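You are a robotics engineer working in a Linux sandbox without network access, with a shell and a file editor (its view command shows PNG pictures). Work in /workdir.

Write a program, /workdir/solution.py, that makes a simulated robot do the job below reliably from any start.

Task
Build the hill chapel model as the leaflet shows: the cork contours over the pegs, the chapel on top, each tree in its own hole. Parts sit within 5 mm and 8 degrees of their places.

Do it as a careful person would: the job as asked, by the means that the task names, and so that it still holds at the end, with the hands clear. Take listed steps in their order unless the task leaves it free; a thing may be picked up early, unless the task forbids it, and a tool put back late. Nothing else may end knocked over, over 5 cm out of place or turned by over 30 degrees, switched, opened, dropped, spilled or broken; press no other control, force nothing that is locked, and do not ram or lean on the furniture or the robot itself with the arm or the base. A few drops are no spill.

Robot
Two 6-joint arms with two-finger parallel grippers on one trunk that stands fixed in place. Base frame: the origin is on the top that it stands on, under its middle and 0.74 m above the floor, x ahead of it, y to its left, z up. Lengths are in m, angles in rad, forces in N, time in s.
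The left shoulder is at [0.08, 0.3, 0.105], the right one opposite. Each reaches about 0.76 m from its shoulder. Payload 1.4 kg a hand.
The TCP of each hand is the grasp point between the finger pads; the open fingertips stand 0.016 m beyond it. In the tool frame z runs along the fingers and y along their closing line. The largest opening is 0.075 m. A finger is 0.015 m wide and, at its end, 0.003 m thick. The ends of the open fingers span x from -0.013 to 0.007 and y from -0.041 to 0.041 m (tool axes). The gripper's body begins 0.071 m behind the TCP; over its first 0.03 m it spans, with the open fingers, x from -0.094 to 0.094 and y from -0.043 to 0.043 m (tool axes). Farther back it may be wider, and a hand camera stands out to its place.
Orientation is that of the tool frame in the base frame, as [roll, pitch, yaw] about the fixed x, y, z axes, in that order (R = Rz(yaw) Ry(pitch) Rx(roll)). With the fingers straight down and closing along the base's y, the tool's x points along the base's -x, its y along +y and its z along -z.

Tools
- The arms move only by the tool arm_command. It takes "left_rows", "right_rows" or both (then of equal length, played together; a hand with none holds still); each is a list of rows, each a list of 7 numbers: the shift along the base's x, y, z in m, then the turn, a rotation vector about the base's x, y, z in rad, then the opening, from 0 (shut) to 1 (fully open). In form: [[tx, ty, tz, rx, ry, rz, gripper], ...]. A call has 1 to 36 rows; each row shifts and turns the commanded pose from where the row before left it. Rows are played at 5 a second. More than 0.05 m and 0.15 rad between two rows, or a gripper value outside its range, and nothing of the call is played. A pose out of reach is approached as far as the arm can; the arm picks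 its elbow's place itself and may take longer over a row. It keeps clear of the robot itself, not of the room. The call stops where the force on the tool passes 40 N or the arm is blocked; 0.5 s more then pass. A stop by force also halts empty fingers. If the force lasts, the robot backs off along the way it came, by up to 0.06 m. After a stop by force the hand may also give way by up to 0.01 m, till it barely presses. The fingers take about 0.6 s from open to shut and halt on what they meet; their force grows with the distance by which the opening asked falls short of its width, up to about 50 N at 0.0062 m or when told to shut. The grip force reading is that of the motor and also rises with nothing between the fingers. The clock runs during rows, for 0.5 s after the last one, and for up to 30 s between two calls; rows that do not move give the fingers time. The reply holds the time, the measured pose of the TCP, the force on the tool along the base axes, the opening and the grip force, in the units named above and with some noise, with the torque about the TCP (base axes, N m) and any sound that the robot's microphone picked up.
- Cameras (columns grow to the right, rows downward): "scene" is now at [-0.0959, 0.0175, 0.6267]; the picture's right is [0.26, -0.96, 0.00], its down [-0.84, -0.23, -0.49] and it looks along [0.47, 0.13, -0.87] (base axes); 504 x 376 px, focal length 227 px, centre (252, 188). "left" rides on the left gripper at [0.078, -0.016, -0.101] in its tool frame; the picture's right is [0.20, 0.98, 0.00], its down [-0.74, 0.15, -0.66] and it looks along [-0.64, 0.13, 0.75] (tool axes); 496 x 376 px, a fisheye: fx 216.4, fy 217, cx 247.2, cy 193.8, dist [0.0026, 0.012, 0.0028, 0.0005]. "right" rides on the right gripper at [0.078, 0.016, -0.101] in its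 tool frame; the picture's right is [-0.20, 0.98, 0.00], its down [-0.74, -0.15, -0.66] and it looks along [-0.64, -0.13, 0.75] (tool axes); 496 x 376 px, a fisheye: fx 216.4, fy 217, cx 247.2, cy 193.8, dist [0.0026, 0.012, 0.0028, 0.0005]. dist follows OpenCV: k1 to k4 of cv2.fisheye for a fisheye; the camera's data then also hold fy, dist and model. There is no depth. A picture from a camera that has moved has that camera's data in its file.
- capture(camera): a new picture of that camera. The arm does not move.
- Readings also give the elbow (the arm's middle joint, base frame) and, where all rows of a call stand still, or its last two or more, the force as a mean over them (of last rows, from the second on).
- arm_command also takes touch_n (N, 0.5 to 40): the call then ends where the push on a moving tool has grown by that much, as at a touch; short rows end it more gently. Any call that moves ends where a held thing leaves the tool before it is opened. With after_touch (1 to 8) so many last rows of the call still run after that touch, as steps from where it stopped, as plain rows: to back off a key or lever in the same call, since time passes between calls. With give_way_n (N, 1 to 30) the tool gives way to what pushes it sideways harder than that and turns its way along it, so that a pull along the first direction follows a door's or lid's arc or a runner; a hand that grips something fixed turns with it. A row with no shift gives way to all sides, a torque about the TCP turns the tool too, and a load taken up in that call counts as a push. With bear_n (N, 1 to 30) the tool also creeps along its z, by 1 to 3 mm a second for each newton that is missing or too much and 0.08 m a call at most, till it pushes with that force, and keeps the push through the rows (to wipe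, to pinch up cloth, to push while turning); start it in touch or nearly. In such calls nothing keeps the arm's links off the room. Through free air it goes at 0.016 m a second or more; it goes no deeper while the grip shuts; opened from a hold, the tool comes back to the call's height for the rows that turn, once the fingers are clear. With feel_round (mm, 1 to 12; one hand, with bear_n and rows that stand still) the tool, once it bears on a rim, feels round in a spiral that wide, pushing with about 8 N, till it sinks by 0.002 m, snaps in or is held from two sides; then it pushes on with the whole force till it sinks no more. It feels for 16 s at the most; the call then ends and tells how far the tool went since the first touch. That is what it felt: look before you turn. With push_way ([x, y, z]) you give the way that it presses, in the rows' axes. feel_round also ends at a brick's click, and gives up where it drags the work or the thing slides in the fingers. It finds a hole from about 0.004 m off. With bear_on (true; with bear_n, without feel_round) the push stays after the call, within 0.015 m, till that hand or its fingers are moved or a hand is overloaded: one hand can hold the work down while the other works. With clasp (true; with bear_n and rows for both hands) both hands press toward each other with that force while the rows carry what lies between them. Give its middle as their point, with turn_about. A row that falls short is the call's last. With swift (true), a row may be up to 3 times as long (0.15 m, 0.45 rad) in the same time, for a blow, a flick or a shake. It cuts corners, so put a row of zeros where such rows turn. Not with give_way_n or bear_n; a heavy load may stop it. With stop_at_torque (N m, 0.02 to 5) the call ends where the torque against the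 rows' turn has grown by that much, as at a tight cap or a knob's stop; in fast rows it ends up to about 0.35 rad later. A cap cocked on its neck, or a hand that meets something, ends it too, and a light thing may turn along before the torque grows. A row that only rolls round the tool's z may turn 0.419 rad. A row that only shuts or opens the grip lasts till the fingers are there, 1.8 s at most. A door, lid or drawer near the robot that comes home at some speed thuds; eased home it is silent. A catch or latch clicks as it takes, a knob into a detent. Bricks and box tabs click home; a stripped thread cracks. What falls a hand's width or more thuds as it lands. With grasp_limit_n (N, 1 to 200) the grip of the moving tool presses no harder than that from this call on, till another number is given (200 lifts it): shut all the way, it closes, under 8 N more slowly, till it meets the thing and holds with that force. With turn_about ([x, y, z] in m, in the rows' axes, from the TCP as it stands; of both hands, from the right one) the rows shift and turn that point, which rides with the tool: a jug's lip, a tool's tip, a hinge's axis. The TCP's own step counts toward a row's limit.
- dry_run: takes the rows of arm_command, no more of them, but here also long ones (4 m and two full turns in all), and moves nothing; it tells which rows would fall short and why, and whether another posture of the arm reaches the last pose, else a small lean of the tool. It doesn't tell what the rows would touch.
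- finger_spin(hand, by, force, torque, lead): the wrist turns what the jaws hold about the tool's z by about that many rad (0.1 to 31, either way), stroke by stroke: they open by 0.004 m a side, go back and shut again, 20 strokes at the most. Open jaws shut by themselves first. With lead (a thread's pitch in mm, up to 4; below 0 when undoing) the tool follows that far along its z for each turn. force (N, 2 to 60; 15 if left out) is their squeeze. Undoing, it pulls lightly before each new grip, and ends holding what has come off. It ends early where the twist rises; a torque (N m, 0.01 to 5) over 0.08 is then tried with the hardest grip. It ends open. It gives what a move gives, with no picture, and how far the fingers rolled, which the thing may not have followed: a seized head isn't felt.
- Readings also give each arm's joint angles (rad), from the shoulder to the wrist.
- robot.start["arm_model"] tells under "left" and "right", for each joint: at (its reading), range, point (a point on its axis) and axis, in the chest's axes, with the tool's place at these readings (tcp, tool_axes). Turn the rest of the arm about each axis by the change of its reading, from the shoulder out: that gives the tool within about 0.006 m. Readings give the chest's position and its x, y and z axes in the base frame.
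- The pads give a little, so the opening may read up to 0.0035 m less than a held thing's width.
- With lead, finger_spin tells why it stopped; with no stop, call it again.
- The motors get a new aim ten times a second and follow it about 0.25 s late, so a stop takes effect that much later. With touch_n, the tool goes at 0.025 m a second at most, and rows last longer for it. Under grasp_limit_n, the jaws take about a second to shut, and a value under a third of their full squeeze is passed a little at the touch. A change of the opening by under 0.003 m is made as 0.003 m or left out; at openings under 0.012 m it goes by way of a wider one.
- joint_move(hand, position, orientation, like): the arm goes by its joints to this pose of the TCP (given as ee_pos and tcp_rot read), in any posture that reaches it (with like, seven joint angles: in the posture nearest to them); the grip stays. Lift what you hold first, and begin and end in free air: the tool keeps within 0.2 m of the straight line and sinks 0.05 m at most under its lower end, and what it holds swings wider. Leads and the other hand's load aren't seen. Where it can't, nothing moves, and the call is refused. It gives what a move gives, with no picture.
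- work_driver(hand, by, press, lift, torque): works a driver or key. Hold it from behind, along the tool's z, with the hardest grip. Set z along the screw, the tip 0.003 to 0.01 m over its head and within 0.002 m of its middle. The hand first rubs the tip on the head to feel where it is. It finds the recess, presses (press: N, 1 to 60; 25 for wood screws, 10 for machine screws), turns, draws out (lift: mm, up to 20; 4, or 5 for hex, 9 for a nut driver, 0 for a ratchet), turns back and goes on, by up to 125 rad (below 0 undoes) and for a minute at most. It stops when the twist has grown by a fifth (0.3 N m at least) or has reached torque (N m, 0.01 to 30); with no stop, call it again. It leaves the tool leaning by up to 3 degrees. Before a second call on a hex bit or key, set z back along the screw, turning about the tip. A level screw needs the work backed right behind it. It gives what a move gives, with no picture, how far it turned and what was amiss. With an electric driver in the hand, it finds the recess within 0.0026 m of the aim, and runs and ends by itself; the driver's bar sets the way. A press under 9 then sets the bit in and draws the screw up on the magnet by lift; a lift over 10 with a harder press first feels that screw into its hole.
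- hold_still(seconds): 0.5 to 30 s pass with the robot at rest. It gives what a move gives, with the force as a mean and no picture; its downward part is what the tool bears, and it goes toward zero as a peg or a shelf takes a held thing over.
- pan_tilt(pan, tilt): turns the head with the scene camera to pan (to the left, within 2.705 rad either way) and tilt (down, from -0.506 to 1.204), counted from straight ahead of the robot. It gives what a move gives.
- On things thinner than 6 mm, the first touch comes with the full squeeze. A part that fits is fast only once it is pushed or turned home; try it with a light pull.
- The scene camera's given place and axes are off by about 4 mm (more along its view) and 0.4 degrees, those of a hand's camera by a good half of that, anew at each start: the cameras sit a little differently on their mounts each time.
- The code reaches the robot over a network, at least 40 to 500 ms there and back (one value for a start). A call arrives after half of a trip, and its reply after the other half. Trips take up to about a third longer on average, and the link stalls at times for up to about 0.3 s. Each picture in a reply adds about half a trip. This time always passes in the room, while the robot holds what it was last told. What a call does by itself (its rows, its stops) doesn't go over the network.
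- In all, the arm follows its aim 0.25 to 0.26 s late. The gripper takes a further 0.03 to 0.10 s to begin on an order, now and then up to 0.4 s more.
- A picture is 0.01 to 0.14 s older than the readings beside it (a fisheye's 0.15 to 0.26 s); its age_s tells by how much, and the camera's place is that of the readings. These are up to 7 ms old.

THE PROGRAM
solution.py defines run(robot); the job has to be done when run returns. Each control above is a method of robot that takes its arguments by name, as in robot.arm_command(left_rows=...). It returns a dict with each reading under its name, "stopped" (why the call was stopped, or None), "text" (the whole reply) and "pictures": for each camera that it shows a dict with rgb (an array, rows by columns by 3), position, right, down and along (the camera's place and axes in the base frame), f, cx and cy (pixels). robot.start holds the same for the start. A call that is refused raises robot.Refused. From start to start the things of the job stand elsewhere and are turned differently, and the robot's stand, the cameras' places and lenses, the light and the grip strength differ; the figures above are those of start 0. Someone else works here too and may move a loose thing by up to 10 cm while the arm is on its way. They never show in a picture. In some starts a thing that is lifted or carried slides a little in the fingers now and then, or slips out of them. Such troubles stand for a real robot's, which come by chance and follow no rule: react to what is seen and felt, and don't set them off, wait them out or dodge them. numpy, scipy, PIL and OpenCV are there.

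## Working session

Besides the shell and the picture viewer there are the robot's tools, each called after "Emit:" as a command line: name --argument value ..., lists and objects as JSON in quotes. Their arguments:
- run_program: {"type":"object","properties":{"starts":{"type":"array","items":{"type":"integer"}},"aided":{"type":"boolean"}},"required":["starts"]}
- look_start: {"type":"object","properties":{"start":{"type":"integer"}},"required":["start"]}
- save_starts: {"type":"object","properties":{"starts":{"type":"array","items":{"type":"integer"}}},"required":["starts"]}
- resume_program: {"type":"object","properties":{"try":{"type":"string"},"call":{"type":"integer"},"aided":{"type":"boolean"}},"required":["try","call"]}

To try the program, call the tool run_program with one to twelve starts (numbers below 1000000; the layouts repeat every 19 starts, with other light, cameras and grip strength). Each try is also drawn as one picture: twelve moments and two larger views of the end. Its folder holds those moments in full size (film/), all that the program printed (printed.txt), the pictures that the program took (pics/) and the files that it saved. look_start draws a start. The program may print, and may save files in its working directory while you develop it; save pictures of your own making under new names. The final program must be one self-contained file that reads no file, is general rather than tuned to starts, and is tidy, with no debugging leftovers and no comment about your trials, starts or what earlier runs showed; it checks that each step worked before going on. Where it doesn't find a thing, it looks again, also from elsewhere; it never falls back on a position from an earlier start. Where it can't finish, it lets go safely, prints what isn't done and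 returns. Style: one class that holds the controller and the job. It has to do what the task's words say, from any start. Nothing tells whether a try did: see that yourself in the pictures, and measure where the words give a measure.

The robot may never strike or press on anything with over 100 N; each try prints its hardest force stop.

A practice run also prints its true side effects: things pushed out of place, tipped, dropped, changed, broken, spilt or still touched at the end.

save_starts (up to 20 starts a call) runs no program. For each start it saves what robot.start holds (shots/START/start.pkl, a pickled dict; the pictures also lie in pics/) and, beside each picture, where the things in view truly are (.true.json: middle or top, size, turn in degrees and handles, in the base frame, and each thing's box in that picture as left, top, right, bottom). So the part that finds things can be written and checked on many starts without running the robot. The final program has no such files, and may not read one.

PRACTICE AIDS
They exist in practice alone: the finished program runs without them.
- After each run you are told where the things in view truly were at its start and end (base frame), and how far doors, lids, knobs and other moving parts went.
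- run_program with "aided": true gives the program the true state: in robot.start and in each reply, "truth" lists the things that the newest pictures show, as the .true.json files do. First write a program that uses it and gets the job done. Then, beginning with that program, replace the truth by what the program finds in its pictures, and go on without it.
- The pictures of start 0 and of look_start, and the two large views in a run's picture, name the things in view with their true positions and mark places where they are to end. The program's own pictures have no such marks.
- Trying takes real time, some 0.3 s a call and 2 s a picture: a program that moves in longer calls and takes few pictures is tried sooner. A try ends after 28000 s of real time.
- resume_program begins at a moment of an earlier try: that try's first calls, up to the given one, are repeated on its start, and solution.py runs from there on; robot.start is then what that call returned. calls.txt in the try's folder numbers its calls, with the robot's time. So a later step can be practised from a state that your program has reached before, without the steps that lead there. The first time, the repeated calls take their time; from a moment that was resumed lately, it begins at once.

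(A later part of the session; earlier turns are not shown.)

```bash
cd /workdir/src; cat d_class.py
```

```text
class ChapelBuilder:
    """Sees, plans and moves the two arms to build the model."""

    def __init__(self, robot):
        self.robot, self.state, self.spread = robot, np.zeros(0), np.zeros((0, 0))
        self.arms = [self.new_arm(name) for name in SIDES]
        head = self.new_node("head", None, np.eye(4), [0] * 6)
        self.scene = self.new_node("scene", head, np.eye(4), [0.004] * 3 + [0.007] * 3 + [0.3] * 3)
        self.things = {}
        for name in ["baseboard", "leaflet", *OUTLINES, "rack", *RACK_ROW, "tower", "spire", "nave"]:
            kind = name.split()[0]
            self.things[name] = self.new_node(name, None, None, [0] * 6, kind=kind, shape=SHAPES[kind], sure=False, missed=0, sought=0)
        self.board, self.rack, self.stages = self.things["baseboard"], self.things["rack"], stages()
        self.table, self.bare, self.care = None, None, 1.0
        self.read(robot.start)

    # ------------------------------------------------------------------------------- the estimate

    def new_node(self, name, parent, T, sigmas, **fields):
        """A frame that rides on a parent (None: the table), with its errors in the filter's state."""
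        block = slice(len(self.state), len(self.state) + len(sigmas))
        self.state, self.spread = np.pad(self.state, (0, len(sigmas))), np.pad(self.spread, (0, len(sigmas)))
        self.spread[block, block] = np.diag(np.square(sigmas))
        return Record(name=name, parent=parent, T=T, block=block, **fields)

    def new_arm(self, name):
        """Each joint's reading errs by an offset, by sag under load, by play and by a drifting rest."""
        start = self.robot.start
        foot = self.new_node("foot", None, shift(0.06, 0.3 * SIDES[name]), [0.007] * 3 + [0.015] * 3)
        tool = pose(Rotation.from_euler("xyz", start[name + "_tcp_rot"]).as_matrix(), start[name + "_ee_pos"])
        q = joint_angles(inverse(foot.T) @ tool)
        arm = self.new_node(name, foot, None, np.r_[[0.04] * 6, 0, 0.002, 0.003, 0.01, 0.01, 0.01, [0.002] * 6, DRIFT],
                            side=SIDES[name], q=q, command=q, parked=np.array([q[0], -0.3, 1.12, 1.5, 0, 0]), held=None,
                            grip=FULL_OPENING, play=np.zeros(6), bias=np.zeros(6), friction=np.ones(6), fumbles=[])
        arm.camera = self.new_node(name, arm, inverse(tool) @ given_pose(start["pictures"][name]),
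                                   [0.002] * 3 + [0.006] * 3 + [0.5, 0.5, 0.3])
        return arm

    def read(self, reply):
        for arm in self.arms:
            tool = pose(Rotation.from_euler("xyz", reply[arm.name + "_tcp_rot"]).as_matrix(), reply[arm.name + "_ee_pos"])
            self.note_motion(arm, tool)
            arm.opening = reply[arm.name + "_opening"]

    def note_motion(self, arm, tool):
        """Take a new reading of the tool's pose; the drifting part of the error fades as the arm moves."""
        q = joint_angles(inverse(arm.parent.T) @ tool)
        drift = slice(arm.block.stop - 6, arm.block.stop)
        fade = np.exp(-abs(q - arm.q).sum() / 0.4)
        self.state[drift] *= fade
        self.spread[drift] *= fade
        self.spread[:, drift] *= fade
        self.spread[drift, drift] += np.diag((1 - fade ** 2) * DRIFT ** 2)
        arm.play, arm.q = np.clip(arm.play + (q - arm.q) / 0.004, -1, 1), q
        arm.causes = np.array([np.ones(6), gravity_torques(q), arm.play, np.ones(6)])

    def joint_errors(self, arm, state):
        return (state[arm.block].reshape(4, 6) * arm.causes).sum(0)

    def placement(self, node, state):
        """A node's pose, and the twist that it gets from a change of the state."""
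        if node is None:
            return np.eye(4), np.zeros((6, len(state)))
        base, twists = self.placement(node.parent, state)
        if node in self.arms:
            frames = base @ links(node.q + self.joint_errors(node, state))
            twists[:, node.block] = (joint_twists(frames)[:, None] * node.causes).reshape(6, -1)
            return frames[-1], twists
        T = base @ nudged(node.T, state[node.block])
        twists[:, node.block][:, :6] = lever(base[:3, :3], T[:3, 3])
        return T, twists

    def where(self, node):
        return self.placement(node, self.state)[0]

    def put_node(self, node, parent, T, sigmas):
        """Start afresh with a node at pose T on a parent; it is fixed along the axes without doubt."""
        node.parent, node.T, node.sure, node.freedom = parent, T, True, np.greater(sigmas, 0)
        self.state[node.block] = self.spread[node.block] = self.spread[:, node.block] = 0
        self.loosen(node, sigmas)

    def loosened(self, spread, node, sigmas):
        """The spread with more doubt about an arm's joints or a thing's pose; a held one turns about the pads."""
        spread, last, causes = spread.copy(), slice(node.block.stop - 6, node.block.stop), np.diag(sigmas)
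        if node.parent in self.arms:
            causes = lever(np.eye(3), 0.008 * Z - node.T[:3, 3]) @ causes
        spread[last, last] += causes @ causes.T
        return spread

    def loosen(self, node, sigmas):
        self.spread = self.loosened(self.spread, node, sigmas)

    def relative(self, node, parent):
        return inverse(self.where(parent)) @ self.where(node)

    def arm_solids(self, arm, q, opening):
        """Fingers, hand and links for joint readings q."""
        frames = np.moveaxis(self.where(arm.parent) @ links(q + self.joint_errors(arm, self.state)), -3, 0)
        parts = [(FINGERS[side], frames[-1] @ shift(y=side * opening / 2)) for side in FINGERS]
        parts += [(HANDS[arm.side], frames[-1]), *zip(LINK_SHAPES[::-1], frames[3::-1])]
        return [Record(shape=body, T=T) for body, T in parts]

    def robot_solids(self, without=None, parked=False):
        solids = [solid for arm in self.arms if arm is not without
                  for solid in self.arm_solids(arm, arm.parked if parked else arm.q, arm.opening)]
        return solids + [Record(shape=STAND, T=np.eye(4))]

    def solids(self, things):
        return [Record(shape=thing.shape, T=self.where(thing)) for thing in things]

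    def is_mounted(self, thing):
        return any(seat.part is thing for stage in self.stages for seat in stage)

    def sure_things(self):
        return [thing for thing in self.things.values() if thing.sure and getattr(thing.parent, "sure", True)]

    # ------------------------------------------------------------------------------------- seeing

    def fit(self, data, camera, things, spread):
        """The state and spread that a picture leads to, and how well each thing then agrees with it."""
        pic, state, arm = picture(data, self.table), self.state, camera.parent
        focal, centre = pic.focal, pic.centre
        carried = [(thing, thing.shape, np.eye(4)) for thing in things]
        blockers = self.robot_solids(without=arm)
        if arm in self.arms:
            carried += [(arm, FINGERS[side], shift(y=side * arm.opening / 2)) for side in FINGERS]
            carried += [(arm, HANDS[arm.side], np.eye(4))]
            blockers += self.arm_solids(arm, arm.q, arm.opening)[-2:]
        edged = [item for item in carried if item[1].slack and not (item[0] is arm and arm.held)]
        hiding = [item for item in carried if not item[1].slack or (item[0] is arm and arm.held)]
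        for turn in range(9):
            pic.T, camera_twists = self.placement(camera, state)
            lens = state[camera.block][6:]
            pic.centre, pic.focal = centre + lens[:2], focal + lens[2]
            placed = [self.placement(node, state) for node, _, _ in edged]
            targets = [Record(shape=body, T=T @ offset) for (_, body, offset), (T, _) in zip(edged, placed)]
            pic.blockers = blockers + [Record(shape=body, T=self.placement(node, state)[0] @ offset)
                                       for node, body, offset in hiding]
            edges = expected_edges(pic, targets, pic.blockers)
            rows = np.zeros((len(edges.owner), len(state)))
            for number, (_, twists) in enumerate(placed):
                rows[edges.owner == number] = edges.twist[edges.owner == number] @ (twists - camera_twists)
            rows[:, camera.block][:, 6:] = np.c_[edges.across, (edges.across * (edges.pixel - centre) / focal).sum(1)]
            used = np.flatnonzero(rows.any(0) & (spread.diagonal() > 0))
            rows, prior = rows[:, used], spread[np.ix_(used, used)]
            doubt = np.sqrt(((rows @ prior) * rows).sum(1) + edges.noise ** 2)
            reach = np.maximum(np.minimum(3 * doubt, 30) * 0.65 ** turn, np.maximum(2, 2.5 * edges.noise))
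            errors, clarity = seen_edges(pic, edges, reach)
            weights = clarity / (1 + np.bincount(edges.owner)[edges.owner] / 60)
            pull, information, errors = robust_step(rows, errors, weights, edges.noise, reach, prior, (state - self.state)[used])
            state = self.state + spread[:, used] @ pull
            if turn and (reach <= np.maximum(2, 2.5 * edges.noise)).all():
                break
        spread = spread - spread[:, used] @ np.linalg.solve(np.eye(len(used)) + information @ prior, information) @ spread[used]
        found, expected = agreement(edges, errors, clarity, len(edged))
        names = [thing.name for thing in things]
        pic.T, pic.blockers, pic.edges, pic.errors = self.placement(camera, state)[0], pic.blockers + targets[len(things):], edges, errors * np.where(clarity > 0, 1, np.nan)
        pic.found, pic.expected = dict(zip(names, found)), dict(zip(names, expected))
        pic.share = {name: (pic.found[name] + 1) / (pic.expected[name] + 1) for name in names}
        return Record(pic=pic, state=state, spread=(spread + spread.T) / 2)

    def absorb(self, data, camera, wanted=None):
        """Correct the estimate by a picture. Things that it shows a little off are followed; those
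        that it doesn't show where they should be are no longer sure."""
        if camera is self.scene:
            camera.parent.T = given_pose(data)
        else:
            self.note_motion(camera.parent, given_pose(data) @ inverse(camera.T))
        things, spread = self.sure_things(), self.spread
        best = self.fit(data, camera, things, spread)
        loose = [thing for thing in things if best.pic.expected[thing.name] > 15
                 and (thing.parent is not self.board or (thing is wanted and thing.kind not in OUTLINES))]
        doubtful = [thing for thing in loose if best.pic.share[thing.name] < 0.5]
        for _ in range(2 if doubtful else 0):
            wider = self.spread
            for thing in doubtful:
                wider = self.loosened(wider, thing, JOLT * thing.freedom)
            trial = self.fit(data, camera, things, wider)
            better = [thing for thing in doubtful if trial.pic.share[thing.name] > max(0.55, best.pic.share[thing.name] + 0.2)]
            if len(better) == len(doubtful):
                best, spread = trial, wider
            if len(better) in (0, len(doubtful)):
                break
            doubtful = better
        for thing in loose:
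            shortfall = 0.35 * best.pic.expected[thing.name] - best.pic.found[thing.name]
            thing.missed = max(thing.missed + shortfall, 0) if best.pic.share[thing.name] < 0.5 else 0
        lost = [thing for thing in loose if thing.missed > (8 if thing is wanted else 25)]
        for thing in lost:
            thing.sure, thing.missed = thing.parent in lost, 0
        if lost:
            best = self.fit(data, camera, self.sure_things(), spread)
        self.state, self.spread = best.state, best.spread
        return best.pic

    def look(self, camera, wanted=None):
        return self.absorb(self.robot.capture(camera=camera.name)["pictures"][camera.name], camera, wanted)

    def guesses(self, thing, body, pics, others):
        """Where a lost thing may be: each guess has a parent, a pose, its doubt and a bonus for being likely."""
        sigmas = np.array([0.003 + 0.07 * body.radius] * 3 + [0.12] * 3)
        if thing.parent in self.arms:
            pads = self.where(thing.parent) @ shift(z=0.008)
            turns = [*spin(Y, (-0.5, -0.25, 0, 0.25, 0.5)), *spin(Z, (-0.3, 0.3))]
            return [(thing.parent, pads @ shift(x, 0, z) @ turn @ inverse(pads) @ self.where(thing), JOLT, 0)
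                    for x, z, turn in product((-0.008, 0, 0.008), (-0.004, 0.006), turns)]
        turns = np.arange(0, 2 * np.pi / FOLDS.get(thing.kind, 1) - 0.01, np.pi / 18)
        allowed = grown(self.table, min(body.radius, 0.08))
        found = [(None, T, sigmas * FLAT, 0) for T in upright_poses(body, turns, pics, allowed, 8)]
        if thing.T is None:
            return found
        last = self.where(thing)
        found.append((thing.parent, last, JOLT * thing.freedom, 0.1))
        if thing.kind in GRASPS:
            near = allowed & (norm(GRID - last[:2, 3], axis=2) < 0.3)
            fallen = fallen_poses(body, rests_of(thing.kind), pics, relief_of(others), near, 12)
            found += [(None, T, sigmas * (1, 1, 0.3, 0.6, 0.6, 1.5), -0.1) for T in fallen]
            found += [(self.board, self.goal_of(seat) @ shift(z=z), JOLT / 2, -0.1) for seat in self.open_seats()
                      if seat.kind == thing.kind and self.board.sure for z in np.arange(0, seat.mouth, 0.012)]
        return [(parent, T, doubt, bonus - 0.1 * (norm(T[:2, 3] - last[:2, 3]) > 0.15)) for parent, T, doubt, bonus in found]

    def search(self, thing, pics):
        """Look for a thing, with what rides on it, in pictures; true if it is found."""
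        riders = [moved(piece, rider.T) for rider in self.things.values() if rider.parent is thing and rider.sure
                  for piece in rider.shape.pieces]
        body = shape(*thing.shape.pieces, *riders, slack=0.0005) if riders else thing.shape
        others = self.solids(self.sure_things())
        pics = [Record(**{**vars(pic), "blockers": pic.blockers + others}) for pic in pics]
        for pic in pics:
            prepare_search(pic, pic.blockers)

        def tried(parent, T, sigmas, bonus):
            T, found, expected = fit_alone(body, T, sigmas, pics)
            free = parent or all(gap(body, T[None], other.shape, other.T, 0) > -0.0045 for other in others)
            new = thing.kind not in FOLDS or novelty(body, T[None], pics)[0] > 0.15
            return Record(parent=parent, T=T, sigmas=sigmas, bonus=bonus, score=(found / (expected + 8) + bonus) * (free and new))

        fits = sorted((tried(*guess) for guess in self.guesses(thing, body, pics, others)), key=lambda fit: -fit.score)
        half_turn = shift(*body.middle) @ spin(Z, np.pi) @ shift(*-body.middle)
        fits += [tried(None, T, fit.sigmas, fit.bonus) for fit in fits[:3] if not fit.parent for T in (fit.T, fit.T @ half_turn)]
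        best = max(fits, key=lambda fit: fit.score, default=None)
        if best and best.score > 0.45:
            if self.board.T is not None and not best.parent:
                best.T = max(best.T @ likenesses(thing.kind), key=lambda turned: turned[:3, 0] @ self.where(self.board)[:3, 0])
            self.put_node(thing, best.parent, inverse(self.where(best.parent)) @ best.T, 0.6 * best.sigmas)
        return thing.sure
```

```bash
cd /workdir/src; cat e_move.py e_plan.py
```

```text
    # ------------------------------------------------------------------------------------- moving

    def readings_for(self, arm, T):
        """The joint readings at which the tool is truly at T."""
        return joint_angles(inverse(self.where(arm.parent)) @ T) - self.joint_errors(arm, self.state)

    def tool_at(self, arm, q):
        return self.where(arm.parent) @ links(q + self.joint_errors(arm, self.state))[..., -1, :, :]

    def drive(self, arm, waypoints, pace=0.012, grip=None, free=True):
        """Go through joint readings, aiming ahead of each joint by its friction, which is learnt
        in free air. True unless the move was stopped."""
        commands, before, senses = [arm.command], arm.q, np.zeros(6)
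        for q in waypoints:
            moving = abs(q - before) > 0.0005
            lead = arm.bias + np.sign(q - before) * moving * arm.friction * friction_lags(q)
            commands += [before + lead] * int(abs(q - before).max() > 0.1) + [q + lead]
            senses, before = np.where(moving, np.sign(q - before), senses), q
        aims = [arm.command]
        for a, b in zip(commands, commands[1:]):
            fine = links(np.linspace(a, b, 9))[:, -1]
            steps = np.array([between(A, B) for A, B in zip(fine, fine[1:])])
            count = 8 * max(norm(steps[:, :3], axis=1).max() / pace, norm(steps[:, 3:], axis=1).max() / 0.13)
            aims += list(np.linspace(a, b, int(count) + 2)[1:])
        aims = np.array(aims + aims[-1:] * (3 if free else 1))
        poses = links(aims)[:, -1]
        arm.grip = arm.grip if grip is None else float(np.clip(grip, 0, FULL_OPENING))
        rows = [[*between(A, B).tolist(), arm.grip / FULL_OPENING] for A, B in zip(poses, poses[1:])]
        for first in range(0, len(rows), 36):
            reply = self.robot.arm_command(**{arm.name + "_rows": rows[first:first + 36]})
            self.read(reply)
            if "measured" in (reply["stopped"] or ""):
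                arm.command = arm.q
                return False
            if "out of reach" in reply["text"]:
                arm.command = arm.q + commands[-1] - before
                return False
            if reply["stopped"]:
                # Other stops leave the aim on the path, as far along as the tool got.
                path = np.linspace(aims[:-1], aims[1:], 20).reshape(-1, 6)
                apart = (links(path)[:, -1] - links(arm.q)[-1]) * (0.1, 0.1, 0.1, 1)
                arm.command = path[norm(apart, axis=(1, 2)).argmin()]
                return False
        arm.command, lags = commands[-1], friction_lags(arm.q)
        surprise = free * abs(senses) * np.clip(arm.command - arm.q - arm.bias - senses * arm.friction * lags, -0.008, 0.008)
        arm.bias += 0.35 * surprise
        arm.friction = np.clip(arm.friction + 0.1 * senses * surprise / lags, 0.6, 1.6)
        return True

    def glide(self, arm, poses, pace=0.016, **options):
        """Move the tool in straight lines through true poses."""
        path = [self.where(arm)]
        for T in poses:
            start, step = path[-1], between(path[-1], T)
            path += [nudged(start, share * step) for share in np.linspace(0, 1, int(norm(step[:3]) / 0.015) + 2)[1:]]
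        return self.drive(arm, np.clip(self.readings_for(arm, np.array(path[1:])), LOWEST, HIGHEST), pace, **options)

    def settle(self, arm, T, point, weights, tolerance, tries=3, **options):
        """Bring the tool to pose T, as judged at a point in its frame. Each joint that moves stops a
        little at random, so only those move that gain more than that. Gives the error that remains."""
        for attempt in range(tries + 1):
            frames = self.where(arm.parent) @ links(arm.q + self.joint_errors(arm, self.state))
            here = frames[-1] @ shift(*point)
            error = weights * between(here, T @ shift(*point))
            effects = weights[:, None] * (lever(np.eye(3), -here[:3, 3]) @ joint_twists(frames))
            effects = effects * np.array(list(product((0, 1), repeat=6)))[:, None]
            steps = np.linalg.solve(effects.swapaxes(1, 2) @ effects + 2e-5 * np.eye(6), (error @ effects)[..., None])
            risks = ((effects @ steps)[..., 0] - error) ** 2 + ((SCATTER * effects) ** 2).sum(2)
            step = steps[risks.sum(1).argmin(), :, 0]
            if norm(error) < tolerance or attempt == tries or not step.any():
                break
            if not self.drive(arm, [np.clip(arm.q + step, LOWEST, HIGHEST)], **options):
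                return np.inf
        return norm(error)

    def shove(self, arm, T, point, force):
        """Aim the tool at pose T and bear straight down at a point in its frame, then ease off."""
        frames = links(arm.q)
        rise = (lever(np.eye(3), -apply(frames[-1], point[None])[0]) @ joint_twists(frames))[2]
        aim = np.clip(self.readings_for(arm, T) - force * rise / STIFFNESS, LOWEST, HIGHEST)
        if self.drive(arm, [aim], 0.008, free=False):
            self.drive(arm, [arm.q], 0.04, free=False)

    def clearance(self, arm, q, opening, solids, load=None, enough=0.02):
        """How far the arm at readings q stays from things, the table and the robot; bulky parts count
        as nearer. load: a shape and its pose in the tool's frame."""
        moving = self.arm_solids(arm, q, opening)
        pairs = list(zip(moving, self.care * np.array([0, 0, 0.004, 0.008, 0.008, 0.008])))
        if load:
            pairs.append((Record(shape=load[0], T=moving[2].T @ load[1]), 0))
        fixed = solids + self.robot_solids(without=arm, parked=True)
        gaps = np.full(len(q), enough)
        for number, (solid, spare) in enumerate(pairs):
            gaps = np.minimum(gaps, apply(solid.T, solid.shape.corners)[..., 2].min(-1) - spare)
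            for other in fixed + (moving[-2:] if number not in (3, 4, 5) else []):
                spare_too = spare + (0.008 * self.care if other.shape.slack is None else 2 * other.shape.slack)
                gaps = np.minimum(gaps, gap(solid.shape, solid.T, other.shape, other.T, enough + spare_too) - spare_too)
        return gaps

    def obstacles(self, *but):
        return self.solids(thing for thing in self.things.values()
                           if thing.T is not None and thing.parent not in self.arms and thing not in but)

    def load_of(self, arm):
        return arm.held and (arm.held.shape, self.relative(arm.held, arm))

    def raised(self, arm, q, height, tuck):
        """Readings that lift the tool to a height, drawn in by tuck or as far as the arm's length asks."""
        T = links(q)[-1]
        inward = min(tuck, max(0, norm(T[:2, 3]) - 0.22)) + np.linspace(0, 0.3, 31)
        options = joint_angles(shift(-inward * np.cos(q[0]), -inward * np.sin(q[0]), max(0, height - T[2, 3])) @ T)
        return np.clip(options[np.argmax(options[:, 2] > 0.6)], LOWEST, HIGHEST)

    def route(self, arm, goal, opening):
        """Waypoints to the readings goal that pass well over everything, or None."""
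        things, load = self.obstacles(), self.load_of(arm)
        top = max([PEG_TOP] + [apply(solid.T, solid.shape.corners)[:, 2].max() for solid in things if solid.shape.radius < 0.2])
        best = (0.0, None)
        for extra, tuck in product((0.06, 0.12, 0.2), (0, 0.07, 0.15)):
            path = [arm.q, *[self.raised(arm, q, top + extra, tuck) for q in (arm.q, goal)], goal]
            if abs(goal - arm.q).max() < 0.35 and (extra, tuck) == (0.06, 0):
                path = [arm.q, goal]
            q = np.vstack([np.linspace(a, b, int(abs(b - a).max() / 0.04) + 2) for a, b in zip(path, path[1:])])
            gaps = self.clearance(arm, q, opening, things, load)
            tools = links(q)[:, -1, :3, 3]
            wanted = np.min([gaps[end] - 0.002 + 0.15 * norm(tools - tools[end], axis=1) for end in (0, -1)], 0)
            margin = (gaps - np.minimum(wanted, 0.018)).min()
            if margin >= 0:
                return path[1:]
            if gaps.min() > best[0]:
                best = (gaps.min(), path[1:])
        return best[1]

    def travel(self, arm, goal, grip=None):
        """Go to the readings goal through free air, with the other arm parked; true on arrival."""
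        if goal is not arm.parked and not all(self.park(other) for other in self.arms if other is not arm):
            return False
        path = self.route(arm, goal, max(arm.opening, grip or 0))
        return path is not None and self.drive(arm, path, 0.04, grip)

    def is_parked(self, arm):
        return abs(arm.q - arm.parked).max() < 0.08

    def park(self, arm):
        return self.is_parked(arm) or self.travel(arm, arm.parked)

    def view(self, arm, target, turn=0.0):
        """Take a picture of a place from well above, with the hand turned so far from facing it."""
        facing = np.arctan2(*(target - self.where(arm.parent)[:3, 3])[1::-1])
        tilt, heading, away = np.array(list(product(np.radians(range(0, 61, 10)), np.radians(range(-90, 91, 15)), (0.17, 0.22, 0.28, 0.35)))).T
        tools = shift(*target) @ spin(Z, facing + heading) @ spin(Y, -tilt) @ FINGERS_DOWN @ shift(z=-away)
        q = self.readings_for(arm, tools)
        costs = abs(heading - turn) + 2 * abs(tilt - 0.4) + 6 * away
        order = [i for i in np.argsort(costs) if leeway(q[i]) > 0.05 and tools[i, 2, 3] > 0.16][:60]
        clear = self.clearance(arm, q[order], FULL_OPENING, self.obstacles(), self.load_of(arm), 0.04) > 0.035 if order else []
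        for i in np.array(order, int)[clear][:3]:
            if self.travel(arm, q[i], None if arm.held else FULL_OPENING):
                return self.look(arm.camera)
        return None

    # ----------------------------------------------------------------------------------- planning

    def strain(self, arm, tools, care=1.0):
        """Readings for tool poses, and what it costs the arm to hold them (infinite beyond its reach)."""
        q = self.readings_for(arm, tools)
        slack = leeway(q)
        costs = 0.04 / np.maximum(slack, 0.01) + 0.1 * (q[..., [1, 4, 5]] ** 2).sum(-1) + np.maximum(1.1 - q[..., 2], 0)
        return q, np.where((slack > 0.02 * care * self.care) & (tools[..., 2, 2] < -0.3), costs, np.inf)

    def ways(self, arm, kind, grasps, T, mouth, others, putting, care=1.0):
        """What it costs with each grasp to take a part from pose T or to put it there (infinite if
        the arm can't), and how the part is best turned, by the pads too, or let go above T, for that."""
        body, variants, extras = SHAPES[kind], np.eye(4)[None], np.zeros(1)
        if kind in TREES or (kind in FOLDS and putting):
            variants = likenesses(kind)
            extras = 3.0 * (kind not in TREES) * (np.arange(len(variants)) > 0)
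        elif putting and mouth > 0.025:
            drops = np.arange(0, mouth - 0.02, 0.008)
            variants, extras = shift(z=drops), 12 * drops
        if kind in FOLDS and not putting and not mouth:
            pivot = pose(position=apply(T @ grasps.T, 0.008 * Z[None]).mean(0)[0])
            skews = inverse(T) @ pivot @ spin(Z, SKEWS) @ inverse(pivot) @ T
            variants, extras = (skews[:, None] @ variants).reshape(-1, 4, 4), np.repeat(6 * abs(SKEWS), len(variants))
        variant, number = np.indices((len(variants), len(grasps.T))).reshape(2, -1)
        poses = T @ variants[variant]
        tools, lift = poses @ grasps.T[number], rise(mouth) - putting * variants[variant, 2, 3]
        steps = [tools, backed_off(tools, lift / 2, 0), *[backed_off(tools, lift, RETREAT * share) for share in (0, 0.5, 1)]]
        q, strains = self.strain(arm, np.array(steps), care)
        costs = grasps.cost[number] + extras[variant] + strains.max(0)
        costs += sum(1.5 * np.exp(-(norm(q[0] - fumble, axis=1) / 0.3) ** 2) for fumble in arm.fumbles)
        alive, least = np.flatnonzero(np.isfinite(costs)), np.full(len(costs), 0.008)
        opening = grasps.width[number] + grasps.play[number] * (RELEASE if putting else 2)
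        for step in (0, 2, 4, 1, 3):
            if not len(alive):
                break
            load = (body, inverse(grasps.T[number[alive]])) if step > 2 else None
            hand = self.arm_solids(arm, q[step, alive], opening[alive])[:3]
            own = [gap(part.shape, part.T, body, poses[alive] if putting else T, 0.008) for part in hand]
            gaps = np.min([self.clearance(arm, q[step, alive], opening[alive], others, load, 0.008), *own], 0)
            least[alive] = np.minimum(least[alive], gaps)
            alive = alive[gaps > 0.0025 * care * self.care - 0.0017]
        if len(alive) and not putting:
            alive = alive[self.clearance(arm, q[0, alive], grasps.width[number[alive]], others, None, 0.001) > 0]
        sights = (backed_off(tools, lift, 0) @ arm.camera.T)[alive, :3, 3] - T[:3, 3] - 0.015 * Z
        hidden = cast(others, T[:3, 3] + 0.015 * Z, unit(sights))[0] < norm(sights, axis=1)
        table = np.full(len(costs), np.inf)
        table[alive] = costs[alive] + 0.002 / (least[alive] + 0.002) + 1.5 * hidden * (kind not in OUTLINES)
        table = table.reshape(len(variants), -1)
        return table.min(0), variants[table.argmin(0)]

    def options(self, kind, T, mouth, others, putting):
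        """The costs of the ways to take or put a part, by arm and grasp."""
        return np.array([self.ways(arm, kind, GRASPS[kind], T, mouth, others, putting)[0] for arm in self.arms])

    def goal_of(self, seat):
        return self.where(self.board) @ seat.T

    def seat_of(self, thing):
        return next(seat for stage in self.stages for seat in stage if seat.kind == thing.kind and not seat.part)

    def due_before(self, seat):
        """The parts that will be added to the model before a seat's turn comes."""
        earlier = takewhile(lambda stage: seat not in stage, self.stages)
        return [Record(shape=SHAPES[other.kind], T=self.goal_of(other)) for stage in earlier for other in stage if not other.part]

    def loose_parts(self):
        return [thing for thing in self.sure_things() if thing.kind in GRASPS and thing.parent is None]

    def depth_of(self, thing):
        """How far a part has to be lifted to be clear of pegs and out of holes."""
        if thing.parent is self.rack:
            return 0.016
        heights = apply(self.where(thing), thing.shape.corners)[:, 2]
        if thing.kind in OUTLINES:
            return max(PEG_TOP - heights.min(), 0) if heights.max() > 1.6 * LAYER else 0
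        offsets = [(self.relative(thing, self.board)[:3, 3] - seat.T[:3, 3], seat.mouth)
                   for stage in self.stages for seat in stage if seat.kind == thing.kind]
        return max([0] + [mouth - offset[2] for offset, mouth in offsets if norm(offset[:2]) < 0.004])

    def takes(self, thing):
        return self.options(thing.kind, self.where(thing), self.depth_of(thing), self.obstacles(thing), False)

    def choose(self, seats):
        """Which of a step's open seats to fill next, and with which part, so that the others stay easy."""
        kinds = {seat.kind for seat in seats}
        parts = [thing for thing in self.things.values() if thing.kind in kinds and not self.is_mounted(thing)]
        pairings = [order for order in permutations(parts, len(seats)) if all(a.kind == b.kind for a, b in zip(order, seats))]
        if len(seats) == 1 or any(part.T is None for part in parts):
            return pairings[0][0], seats[0]
        takes, costs, standing = {part.name: self.takes(part) for part in parts}, {}, self.obstacles(*parts)
        for seat in seats:
            filled = [Record(shape=SHAPES[other.kind], T=self.goal_of(other)) for other in seats if other is not seat]
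            now, last = [self.options(seat.kind, self.goal_of(seat), seat.mouth, standing + more, True) for more in ([], filled)]
            for part in parts:
                if part.kind == seat.kind:
                    take, relay = takes[part.name], 4 if part.kind not in TREES else 30
                    first, later = [min((take + put).min(), take.min() + put.min() + relay, 40) for put in (now, last)]
                    costs[part.name, seat.name] = (first, min(later, first + 10))
        return min(((sum(costs[part.name, seat.name][seat is not seats[first]] for part, seat in zip(order, seats)),
                     order[first], seats[first]) for order in pairings for first in range(len(seats))),
                   key=lambda choice: choice[0])[1:]

    def room_at(self, thing, poses, others):
        """How far a part at these poses would be from other things."""
        room = np.full(len(poses), 0.03)
        for other in others + self.robot_solids(parked=True):
            free = np.flatnonzero(room > 0)
            room[free] = np.minimum(room[free], gap(thing.shape, poses[free], other.shape, other.T, 0.03))
        return room

    def resting_places(self, thing, others):
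        """Poses for a part on the bare table, and how much room each leaves. A toppled part may stay lying."""
        rests = rests_of(thing.kind)
        rests = rests[:1] if self.is_upright(thing) else rests[thing.kind in TREES:]
        turns = spin(Z, np.arctan2(*self.where(self.board)[1::-1, 0]) + np.radians(np.arange(0, 360, 30)))
        poses = (shift(*GRID[::6, ::6][self.bare[::6, ::6]].T)[:, None, None] @ turns[:, None] @ rests).reshape(-1, 4, 4)
        poses = poses[grown(self.bare, -0.02)[cells_at(apply(poses, thing.shape.corners[::3]))].all(1)]
        room = self.room_at(thing, poses, others)
        return poses[room > 0.012], room[room > 0.012]

    def is_upright(self, thing):
        return thing.parent is self.rack or self.where(thing)[2, 2] > 0.8

    def ease(self, poses, grasps, costs, count):
        """A quick guess of the least cost of a part's poses, given costs by arm and grasp."""
        found = np.full(len(poses), np.inf)
        for arm, row in zip(self.arms, costs):
            some = cheapest(row, count)
            strains = self.strain(arm, poses[:, None] @ grasps.T[some], 4)[1]
            found = np.minimum(found, (strains + row[some]).min(1, initial=np.inf))
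        return found

    def relay(self, thing, seat, grasps, takes, others, waiting=()):
        """Where to set a part down, away from the moves that wait for it, so that it can be taken anew
        and put on its seat: the cost of it all, that pose, and the cost by arm and grasp of getting it there."""
        later = others + self.due_before(seat)
        puts = self.options(thing.kind, self.goal_of(seat), seat.mouth, later, True)
        poses, room = self.resting_places(thing, later)
        count = 24 if self.is_upright(thing) else 120
        guesses = self.ease(poses, grasps, takes, count) + self.ease(poses, GRASPS[thing.kind], puts, count) + 0.02 / room
        guesses += 2 * norm(poses[:, :3, 3] - self.where(thing)[:3, 3], axis=1)
        for move in waiting:
            for T in [self.where(move.thing)] + ([self.where(move.thing) @ move.tow.end] if move.tow else []):
                guesses[norm((poses - T)[:, :3, 3], axis=1) < 0.26] = np.inf
        best = (np.inf, None, takes + np.inf)
        for attempt in range(30):
            if not np.isfinite(guesses).any() or (attempt > 3 and best[1] is not None):
                break
            T = poses[guesses.argmin()]
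            guesses[(norm(poses[:, :3, 3] - T[:3, 3], axis=1) < 0.04) & (poses[:, :3, 0] @ T[:3, 0] > 0.8)] = np.inf
            there = takes + [self.ways(arm, thing.kind, grasps, T, 0, others, True)[0] for arm in self.arms]
            onward = puts + self.options(thing.kind, T, 0, later, False) if np.isfinite(there).any() else there
            if there.min() + onward.min() < best[0]:
                best = (there.min() + onward.min(), T, there)
        return best

    def plan_carry(self, thing, seat, others, waiting):
        """A move that takes a part to its seat, or to a spot on the table on its way; or None."""
        takes, grasps = self.options(thing.kind, self.where(thing), self.depth_of(thing), others, False), GRASPS[thing.kind]
        puts = self.options(thing.kind, self.goal_of(seat), seat.mouth, others, True)
        costs, spot = takes + puts + (np.inf if waiting else 0), None
        if costs.min() > takes.min() + puts.min() + (2.5 if thing.kind not in TREES else 30):
            cost, T, there = self.relay(thing, seat, grasps, takes, others, waiting)
            if cost < costs.min() + 1:
                costs, spot = there, T
        if np.isinf(costs.min()):
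            return None
        number, grasp = np.unravel_index(costs.argmin(), costs.shape)
        return Record(thing=thing, seat=seat, arm=self.arms[number], grasp=pick_out(grasps, [grasp]), spot=spot,
                      hardship=takes[number, grasp], tow=None)

    def tow_line(self, arm, thing, starts, step, others):
        """The cost and the first and last hook of the best clear way to drag a contour by a step."""
        T = self.where(thing)
        ends = self.ways(arm, thing.kind, HOOKS, shift(*step) @ T, 0, others, False)[0]
        turns = 3 - np.einsum("aij,bij->ab", HOOKS.T[:, :3, :3], HOOKS.T[:, :3, :3])
        costs = starts[:, None] + ends + np.where(turns < 0.25, 3 * turns, np.inf)
        for first, last in zip(*np.unravel_index(cheapest(costs, 12), costs.shape)):
            line = between(T @ HOOKS.T[first], shift(*step) @ T @ HOOKS.T[last])
            q, strains = self.strain(arm, np.array([nudged(T @ HOOKS.T[first], share * line) for share in np.linspace(0, 1, 8)]))
            if np.isfinite(strains).all() and self.clearance(arm, q, 0, others, None, 0.002).min() > 0:
                return costs[first, last], first, last
        return np.inf, None, None

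    def plan_tow(self, thing, seat, others):
        """A move that drags a contour by its window to where it is easy to pinch; or None."""
        if thing.kind not in WINDOWED or self.depth_of(thing):
            return None
        T, grasps = self.where(thing), GRASPS[thing.kind]
        starts = [self.ways(arm, thing.kind, HOOKS, T, 0, others, False)[0] for arm in self.arms]
        steps, poses = towed(thing.shape, T)
        room = np.minimum.accumulate(self.room_at(thing, poses.reshape(-1, 4, 4), others).reshape(poses.shape[:2]), 1)
        safe = (room > min(0.008, self.room_at(thing, T[None], others)[0])) & self.table[cells_at(apply(poses, thing.shape.corners))].all(-1)
        if np.isinf(starts).all() or not safe.any():
            return None
        steps, poses, extras = steps[safe], poses[safe], 4 * norm(steps[safe], axis=1) + 0.02 / np.maximum(room[safe], 0.001)
        puts = self.options(thing.kind, self.goal_of(seat), seat.mouth, others, True)
        puts = np.minimum(puts, puts.min() + grasps.cost + 4)

        def onward(T):
            return (puts + self.options(thing.kind, T, 0, others, False)).min()

        def remoteness(poses):
            return np.min([abs(norm((poses - self.where(arm.parent))[..., :2, 3], axis=-1) - 0.4) for arm in self.arms], 0)

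        # Failing a place to pinch it, one that is nearer to the middle of an arm's range will do for now.
        makeshifts = np.where(remoteness(poses) < remoteness(T) - 0.01, 12 + 40 * remoteness(poses), np.inf)
        guesses, best = extras + np.minimum(self.ease(poses, grasps, puts, len(grasps.T)), makeshifts), (np.inf, None)
        for index in takewhile(lambda index: guesses[index] + 2 * np.min(starts) < best[0], cheapest(guesses, 120)):
            step, cost = steps[index], onward(poses[index])
            if np.isfinite(cost):
                short = shift(*-0.008 * unit(step)) @ poses[index]
                cost = np.mean([min(onward(short @ spin(Z, turn)), cost + 12) for turn in (-0.1, 0.1)])
            cost = min(cost, makeshifts[index])
            for arm, row in zip(self.arms, starts):
                if cost + extras[index] + 2 * row.min() < best[0]:
                    more, first, last = self.tow_line(arm, thing, row, step, others)
                    if cost + extras[index] + more < best[0]:
                        tow = Record(tool=inverse(T) @ shift(*step) @ T @ HOOKS.T[last], end=inverse(T) @ poses[index])
                        best = (cost + extras[index] + more,
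                                Record(thing=thing, arm=arm, grasp=pick_out(HOOKS, [first]), tow=tow, hardship=cost - 5))
        return best[1]

    def plan(self, thing, seat, waiting=()):
        """The next move that gets a part toward its seat, or out of the way of the moves that wait
        for it; if other parts hinder that, the move of one of them. None if there is no such move."""
        near = [other for other in self.loose_parts() if other is not thing and all(move.thing is not other for move in waiting)]
        near.sort(key=lambda other: norm((self.where(other) - self.where(thing))[:3, 3]))
        best = (np.inf, None)
        for hindering in (some for count in range(4 if len(waiting) < 2 else 1) for some in combinations(near[:3], count)):
            others = self.obstacles(thing, *hindering)
            for planner, arguments in ((self.plan_carry, (others, waiting)), (self.plan_tow, (others,))):
                move = planner(thing, seat, *arguments) if best[0] > 4 + len(hindering) else None
                if move and move.hardship + len(hindering) < best[0]:
                    first = self.plan(hindering[0], self.seat_of(hindering[0]), [*waiting, move]) if hindering else move
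                    best = min(best, (max(first.hardship, move.hardship) + len(hindering), first), key=lambda pair: pair[0]) if first else best
        return best[1]

    def foresee(self):
        """A move that gets a chapel part out from where the hill would shut it in; or None."""
        fixed = self.obstacles(*self.loose_parts())
        for part in self.loose_parts():
            if part.kind in ("nave", "tower", "spire"):
                hill = self.due_before(self.seat_of(part))
                if hill and np.isinf(self.options(part.kind, self.where(part), 0, fixed + hill, False)).all():
                    return self.plan(part, self.seat_of(part), [Record(thing=self.board, tow=None)])
        return None

    def next_move(self, thing, seat):
        """The move to make now, with the usual margins or else with narrow ones; or None."""
        for care in (1.0, 0.3):
            self.care = care
            if move := self.foresee() or self.plan(thing, seat):
                return move
        self.care = 1.0
        return None
```

```bash
cd /workdir/src; cat f_job.py
```

```text
    # ----------------------------------------------------------------------------------- handling

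    def approach(self, arm, thing, grasp):
        """Bring the open hand over a part, following it if it has been moved. Gives the tool's pose
        in the part's frame, or None."""
        for _ in range(3):
            depth = self.depth_of(thing)
            cost, turn = self.ways(arm, thing.kind, grasp, self.where(thing), depth, self.obstacles(thing), False, 0.3)
            tool = self.where(thing) @ turn[0] @ grasp.T[0]
            hover = self.readings_for(arm, backed_off(tool, rise(depth), RETREAT))
            if np.isinf(cost[0]) or not self.travel(arm, hover, grasp.width[0] + 2 * grasp.play[0]):
                return None
            self.look(arm.camera, thing)
            if thing not in self.sure_things():
                return None
            if (abs(between(tool, self.where(thing) @ turn[0] @ grasp.T[0])) < 3 * BOUNDS).all():
                return turn[0] @ grasp.T[0]
        return None

    def reach_in(self, arm, thing, hold, lift):
        """Lower the fingers to the pose hold in a part's frame; true if they get there."""
        pads, weights = 0.01 * Z, np.array([1, 1, 1, 0.05, 0.05, 0.03])
        before = self.where(thing) @ hold
        if not self.glide(arm, [backed_off(before, lift, 0)]):
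            return False
        self.look(arm.camera, thing)
        tool = self.where(thing) @ hold
        return (thing in self.sure_things() and (abs(between(before, tool)) < 2 * BOUNDS).all()
                and self.settle(arm, backed_off(tool, lift, 0), pads, weights * (1, 1, 0.4, 1, 1, 1), 0.002, 2) < 0.004
                and self.glide(arm, [tool]) and self.settle(arm, tool, pads, weights, 0.0015, 2) < 0.004)

    def pinch(self, arm, thing, hold, grasp):
        """Shut the fingers on a part; true if they stop at its width."""
        if not (self.drive(arm, [], grip=0) and -0.006 < arm.opening - grasp.width[0] < 0.004):
            self.loosen(thing, JOLT * thing.freedom)
            return False
        # The pads centre the part and, unless it is round, turn it square to themselves.
        drift = between(np.eye(4), self.relative(thing, arm) @ hold) * (1, 0, 1, 0.5, 1, 0.5)
        square = hold if thing.kind in TREES else grasp.T[0]
        doubt = 1.5 * SLIDE + JOLT * (2.5 * norm(between(hold, square)[3:]) + (not self.is_upright(thing)))
        self.put_node(thing, arm, nudged(np.eye(4), drift) @ inverse(square), doubt)
        arm.held, arm.width = thing, arm.opening
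        return True

    def drag(self, arm, thing, tow):
        """Pull a contour along by the fingertips in its window, then leave it to be looked for."""
        T, start = self.where(thing), self.where(arm)
        end, down = T @ tow.tool, shift(z=-0.006)
        self.glide(arm, [down @ start, down @ end], 0.008, free=False)
        self.glide(arm, [shift(*0.005 * unit((start - end)[:3, 3])) @ self.where(arm)], free=False)
        self.put_node(thing, None, T @ tow.end, JOLT * FLAT)
        thing.sure = False

    def perform(self, move):
        """Make a planned move; the arm ends clear of the part, with an empty hand."""
        arm, thing, grasp = move.arm, move.thing, move.grasp
        hold, lift = self.approach(arm, thing, grasp), rise(self.depth_of(thing))
        if hold is None:
            return
        posture, there = self.readings_for(arm, self.where(thing) @ hold), self.reach_in(arm, thing, hold, lift)
        if there and move.tow:
            self.drag(arm, thing, move.tow)
            self.withdraw(arm, lift + 0.006)
        elif there and self.pinch(arm, thing, hold, grasp):
            self.withdraw(arm, lift)
            for _ in range(2):
                if self.holds(arm):
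                    self.put(arm, grasp, move.seat, move.spot)
            if self.holds(arm):
                self.set_aside(arm, grasp, move.seat)
        else:
            arm.fumbles.append(posture)
            self.withdraw(arm, lift, grasp.width[0] + 2 * grasp.play[0])
            self.look(arm.camera, thing)

    def holds(self, arm):
        """Whether the hand still holds its part; one that has slipped out counts as lost."""
        if arm.held and arm.opening < arm.width - 0.007:
            self.lose(arm)
        return bool(arm.held)

    def lose(self, arm):
        thing, arm.held = arm.held, None
        self.put_node(thing, None, self.where(thing), JOLT)
        thing.sure = False

    def withdraw(self, arm, lift, opening=None):
        """Lift the hand and draw it back; with an opening, the fingers go there first."""
        if opening is not None:
            self.drive(arm, [], grip=opening)
        tool = self.where(arm)
        self.glide(arm, [backed_off(tool, lift, 0), backed_off(tool, lift, RETREAT)], free=False)

    def watch(self, arm, slide=1.0):
        """Look at a held part, which may have slid; true if it is still held and seen."""
        if not self.holds(arm):
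            return False
        thing = arm.held
        self.loosen(thing, slide * SLIDE)
        pic = self.look(arm.camera, thing)
        if not thing.sure and self.search(thing, [pic]):
            self.look(arm.camera, thing)
        seen, thing.sure = thing.sure, True
        return seen

    def carry(self, arm, grasp, goal, mouth):
        """Bring the held part over the pose that the function goal gives. Gives how it is to be
        turned and lifted against that pose, or None."""
        thing = arm.held
        for _ in range(4):
            hold = Record(**{**vars(grasp), "T": self.relative(arm, thing)[None]})
            cost, variant = self.ways(arm, thing.kind, hold, goal(), mouth, self.obstacles(), True, 0)
            turn = pose(variant[0, :3, :3])
            tool = goal() @ turn @ hold.T[0]
            if np.isinf(cost[0]):
                return None
            arrived = self.travel(arm, self.readings_for(arm, backed_off(tool, rise(mouth), RETREAT)))
            if not (self.watch(arm, 2) or (arm.held and not mouth)):
                return None
            if not self.board.sure and not self.find(self.board):
                return None
            if arrived and (abs(between(tool, goal() @ turn @ self.relative(arm, thing))) < 2 * BOUNDS).all():
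                return turn, variant[0, 2, 3]
        return None

    def lower(self, arm, goal, mouth, drop):
        """Line the held part up over the pose that goal gives and bring it down; true once it is on."""
        thing, trim = arm.held, np.zeros(3)

        def steer(height, z_weight, tolerance, tries, **options):
            weights = np.array([1, 1, z_weight, 0.03, 0.03, 0.03 * (thing.kind not in TREES) + 0.003])
            return self.settle(arm, tool(height), self.relative(thing, arm)[:3, 3], weights, tolerance, tries, **options)

        def tool(height):
            return pose(position=trim + height * Z) @ goal() @ self.relative(arm, thing)

        def sink(height, forces):
            self.glide(arm, [tool(height - 0.003)], 0.008, free=False)
            for force in forces:
                if between(tool(height), self.where(arm))[2] > 0.0025:
                    self.shove(arm, tool(height), self.relative(thing, arm)[:3, 3], force)

        for share in (1, 0, 1.7, -0.7, 0):
            self.glide(arm, [tool(mouth + 0.007)])
            seen = self.watch(arm)
            if arm.held and not mouth:
                steer(0.003, 1, 0.0015, 2)
                steer(0, 1, 0.001, 1, free=False)
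                return self.holds(arm)
            if not seen:
                return False
            steer(mouth + 0.003, 0.5, 0.001, 2)
            if not self.watch(arm, 0.3):
                return False
            steer(mouth + 0.0025, 0.4, 0.0007, 4)
            steer(mouth - 0.004, 0.4, 0, 1, free=False)
            sink(max(mouth - 0.012, 0), (4, 8))
            self.loosen(self.board, FLAT * BOUNDS / 4)
            self.loosen(arm, 2 * DRIFT)
            if not self.watch(arm):
                return False
            offset = misfit(thing.kind, self.where(thing), pose(position=trim) @ goal())
            if mouth - offset[2] > max(0.004, 1.5 * norm(offset[:2])) and norm(offset[3:5]) < 0.15:
                if offset[2] > drop + 0.004:
                    sink(drop, (5, 10, 15))
                self.loosen(self.board, FLAT * BOUNDS / 3)
                return True
            # The part rests on the mouth; if it seems higher or lower, its distance from the camera is misjudged.
            ray = unit((self.where(thing) - self.where(arm.camera))[:3, 3])
            trim = share * ray * np.clip((offset[2] + trim[2] - mouth) * ray[2] / (ray[2] ** 2 + 0.05), -0.004, 0.004)
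            self.glide(arm, [backed_off(self.where(arm), mouth + 0.007 - offset[2], 0)], free=False)
        return False

    def put(self, arm, grasp, seat, spot):
        """Put the held part on its seat, or on the table if a spot is given; true once it is let go."""
        thing, mouth = arm.held, seat.mouth if spot is None else 0

        def goal():
            return self.goal_of(seat) if spot is None else spot

        how = self.carry(arm, grasp, goal, mouth)
        if how is None:
            return False
        if not self.lower(arm, lambda: goal() @ how[0], mouth, how[1]):
            arm.fumbles.append(arm.q)
            self.withdraw(arm, max(rise(mouth) - misfit(thing.kind, self.where(thing), goal())[2], 0))
            return False
        offset = misfit(thing.kind, self.where(thing), goal())
        if spot is None:
            self.put_node(thing, self.board, seat.T @ how[0] @ shift(z=np.clip(offset[2], 0, mouth)), BOUNDS / 3)
        else:
            self.put_node(thing, None, shift(*offset[:2]) @ spot @ how[0], BOUNDS / 2 * (FLAT if spot[2, 2] > 0.9 else 1))
        arm.held = None
        self.withdraw(arm, rise(mouth) - max(offset[2], 0), grasp.width[0] + RELEASE * grasp.play[0])
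        if spot is None:
            self.inspect(arm, thing, seat)
        elif thing.kind in TREES:
            thing.sure = False
        return True

    def inspect(self, arm, thing, seat):
        """See how far down a part has come on its peg or in its hole."""
        data = self.robot.capture(camera=arm.name)["pictures"][arm.name]
        turned, trials = pose(thing.T[:3, :3], seat.T[:3, 3]), []
        sigmas = np.array([0.0006, 0.0006, 0.002, 0.025, 0.025, 0.015])
        self.note_motion(arm, given_pose(data) @ inverse(arm.camera.T))
        for height in np.arange(0, thing.T[2, 3] - seat.T[2, 3] + 0.005, 0.005):
            self.put_node(thing, self.board, turned @ shift(z=height), sigmas)
            share = self.fit(data, arm.camera, self.sure_things(), self.spread).pic.share[thing.name]
            trials.append((share if height else max(share, 0.3), -height))
        self.put_node(thing, self.board, turned @ shift(z=-max(trials)[1]), sigmas)
        self.absorb(data, arm.camera, thing)

    def press(self, thing, seat):
        """Push a contour that hangs on the pegs down, with a finger on either side of them."""
        goal, others = self.goal_of(seat), self.obstacles(thing)
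        costs = np.array([self.ways(arm, thing.kind, PRESSES, goal, 0.02, others, False, 0.5)[0] for arm in self.arms])
        number, way = np.unravel_index(costs.argmin(), costs.shape)
        arm, tool, lift = self.arms[number], goal @ PRESSES.T[way], rise(seat.mouth)
        if np.isfinite(costs.min()) and self.travel(arm, self.readings_for(arm, backed_off(tool, lift, 0.02)), PRESSES.width[way]):
            self.look(arm.camera)
            if thing in self.sure_things():
                tool = self.goal_of(seat) @ PRESSES.T[way]
                self.glide(arm, [backed_off(tool, lift, 0)])
                self.glide(arm, [backed_off(tool, -0.002, 0)], 0.008, free=False)
                self.shove(arm, tool, 0.016 * Z, 12)
                self.glide(arm, [backed_off(tool, lift, 0), backed_off(tool, lift, 0.02)], free=False)
                self.loosen(self.board, FLAT * BOUNDS / 3)
                self.inspect(arm, thing, seat)

    def set_aside(self, arm, grasp, seat):
        """Get rid of a held part that can't go on its seat as it is held."""
        thing = arm.held
        hold = Record(**{**vars(grasp), "T": self.relative(arm, thing)[None]})
        takes = np.array([[0 if other is arm else np.inf] for other in self.arms])
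        spot = self.relay(thing, seat, hold, takes, self.obstacles())[1]
        if spot is None or not self.put(arm, grasp, seat, spot):
            self.let_go(arm)

    def let_go(self, arm):
        """Lower what a hand holds till it or the hand is about to touch something, and leave it there."""
        if self.holds(arm):
            tools = shift(z=-np.arange(0, 0.4, 0.003)) @ self.where(arm)
            gaps = self.clearance(arm, self.readings_for(arm, tools), arm.opening, self.obstacles(), self.load_of(arm))
            self.glide(arm, [tools[np.argmax(gaps < 0.002)]], free=False)
            self.lose(arm)
            self.withdraw(arm, 0.02, arm.width + 0.012)

    # ------------------------------------------------------------------------------------ the job

    def nearest_arm(self, point):
        return min(self.arms, key=lambda arm: norm(self.where(arm.parent)[:3, 3] - point))

    def middle_of(self, thing):
        return apply(self.where(thing), thing.shape.middle[None])[0]

    def find(self, thing):
        """Look for a thing from where the cameras are, then from the hands, outward from where it was."""
        thing.sought += 1
        pics = [self.look(self.scene)] + [self.look(arm.camera) for arm in self.arms if not self.is_parked(arm)]
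        if self.search(thing, pics) or thing.kind == "leaflet":
            return thing.sure
        last = thing if thing.T is not None else self.board
        centre = self.middle_of(last)[:2] if last.T is not None else GRID[self.table].mean(0)
        targets = GRID[::10, ::10][self.table[::10, ::10]]
        for number in range(14):
            if not len(targets):
                break
            target = targets[norm(targets - centre, axis=1).argmin()]
            targets = targets[norm(targets - target, axis=1) > 0.1 * (number > 0) - 0.01]
            holding = [arm for arm in self.arms if arm.held]
            pic = self.view((holding or [self.nearest_arm(np.r_[target, 0])])[0], np.r_[target, 0.02], (0.7, -0.7, 0)[number % 3])
            pics += [pic] if pic else []
            if pic and self.search(thing, pics[-3:]):
                return True
        return False

    def locate(self, *needed):
        """Look for whatever has left its place; true if the needed things are all found."""
        for thing in self.things.values():
            if not thing.sure and (thing in needed or thing.sought < 3):
                self.find(thing)
        return all(thing in self.sure_things() for thing in needed)

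    def survey(self):
        """Find the table and the large things from the head, then the small ones from a hand."""
        def scene(data):
            pic = picture(data)
            pic.blockers = self.robot_solids()
            prepare_search(pic, pic.blockers)
            return pic

        pics = [scene(self.robot.start["pictures"]["scene"])]
        for arm in self.arms:
            self.drive(arm, [arm.parked], 0.04)
        data = self.robot.capture(camera="scene")["pictures"]["scene"]
        pics.append(scene(data))
        self.table, self.bare = table_cells(pics)
        for name, x in RACK_ROW.items():
            self.put_node(self.things[name], self.rack, shift(x, 0, 0.004), [0.0005, 0.0005, 0.0005, 0.02, 0.02, 0])
        for name in ("baseboard", "leaflet", *OUTLINES, "rack"):
            self.search(self.things[name], pics)
        pics = [self.absorb(data, self.scene)]
        for thing, turn in ((self.board, 0), (self.rack, 0.7), (self.rack, -0.7)):
            if thing.sure or self.find(thing):
                pics.append(self.view(self.nearest_arm(self.where(self.board)[:3, 3]), self.middle_of(thing), turn))
        for thing in self.things.values():
            if thing.sure or self.search(thing, [pic for pic in pics if pic]) or self.find(thing):
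                footprint = grown(hull_of(np.c_[cells_at(apply(self.where(thing), thing.shape.corners))]), 0.012)
                self.table = hull_of(np.argwhere(self.table | footprint & (thing.kind != "leaflet")))
                self.bare |= footprint & (thing.kind in GRASPS)

    def sits(self, thing, seat):
        """Whether a part is seen on its seat; if so, it counts as part of the model from now on."""
        T = self.relative(thing, self.board)
        if (abs(misfit(thing.kind, T, seat.T)) < BOUNDS * np.repeat([1, 1 + (thing.kind in TREES)], 3)).all():
            square = max(seat.T @ likenesses(thing.kind), key=lambda turned: turned[:3, 0] @ T[:3, 0])
            self.put_node(thing, self.board, *((T, BOUNDS / 4) if thing.kind in TREES else (square, SNUG)))
            seat.part = thing
        return seat.part is thing

    def mount(self, thing, seat):
        """Get a part onto its seat; true once it is seen to sit there."""
        for arm in self.arms:
            arm.fumbles = []
        for attempt in range(16):
            if not self.locate(self.board, thing, thing.parent or thing):
                return False
            if self.sits(thing, seat):
                return True
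            offset = misfit(thing.kind, self.where(thing), self.goal_of(seat))
            if thing.kind in OUTLINES and (abs(offset * FLAT) < 2 * BOUNDS).all() and offset[2] < seat.mouth and attempt % 3:
                self.press(thing, seat)
            elif move := self.next_move(thing, seat):
                self.perform(move)
            else:
                self.view(self.nearest_arm(self.middle_of(thing)), self.middle_of(thing), (0, 0.7, -0.7)[attempt % 3])
        return False

    def open_seats(self):
        """The empty seats of the first step that has any."""
        return next(filter(None, ([seat for seat in stage if not seat.part] for stage in self.stages)), [])

    def review(self):
        """Look the finished model over; the seat of a part that isn't seen there is open again."""
        middle = self.middle_of(self.board)
        pics = [pic for turn in (0.8, -0.8) if (pic := self.view(self.nearest_arm(middle), middle, turn))]
        for seat in [seat for stage in self.stages for seat in stage if seat.kind not in OUTLINES]:
            found, expected = [sum(counts.get(seat.part.name, 0) for counts in both) for both in
                               ([pic.found for pic in pics], [pic.expected for pic in pics])]
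            if found < 0.3 * expected - 4:
                seat.part.sure, seat.part = False, None

    def build(self):
        """Do the whole job, and tell what is left if it can't be finished."""
        try:
            self.survey()
            for _ in range(3):
                while self.open_seats() and self.mount(*self.choose(self.open_seats())):
                    pass
                if self.open_seats():
                    break
                self.review()
                if not self.open_seats():
                    break
        except self.robot.Refused as refusal:
            print("A call was refused:", refusal)
        for arm in self.arms:
            self.let_go(arm)
            self.park(arm)
        missing = [seat.name for stage in self.stages for seat in stage if not seat.part]
        print("Not done: " + ", ".join(missing) if missing else "The model is built.")
```

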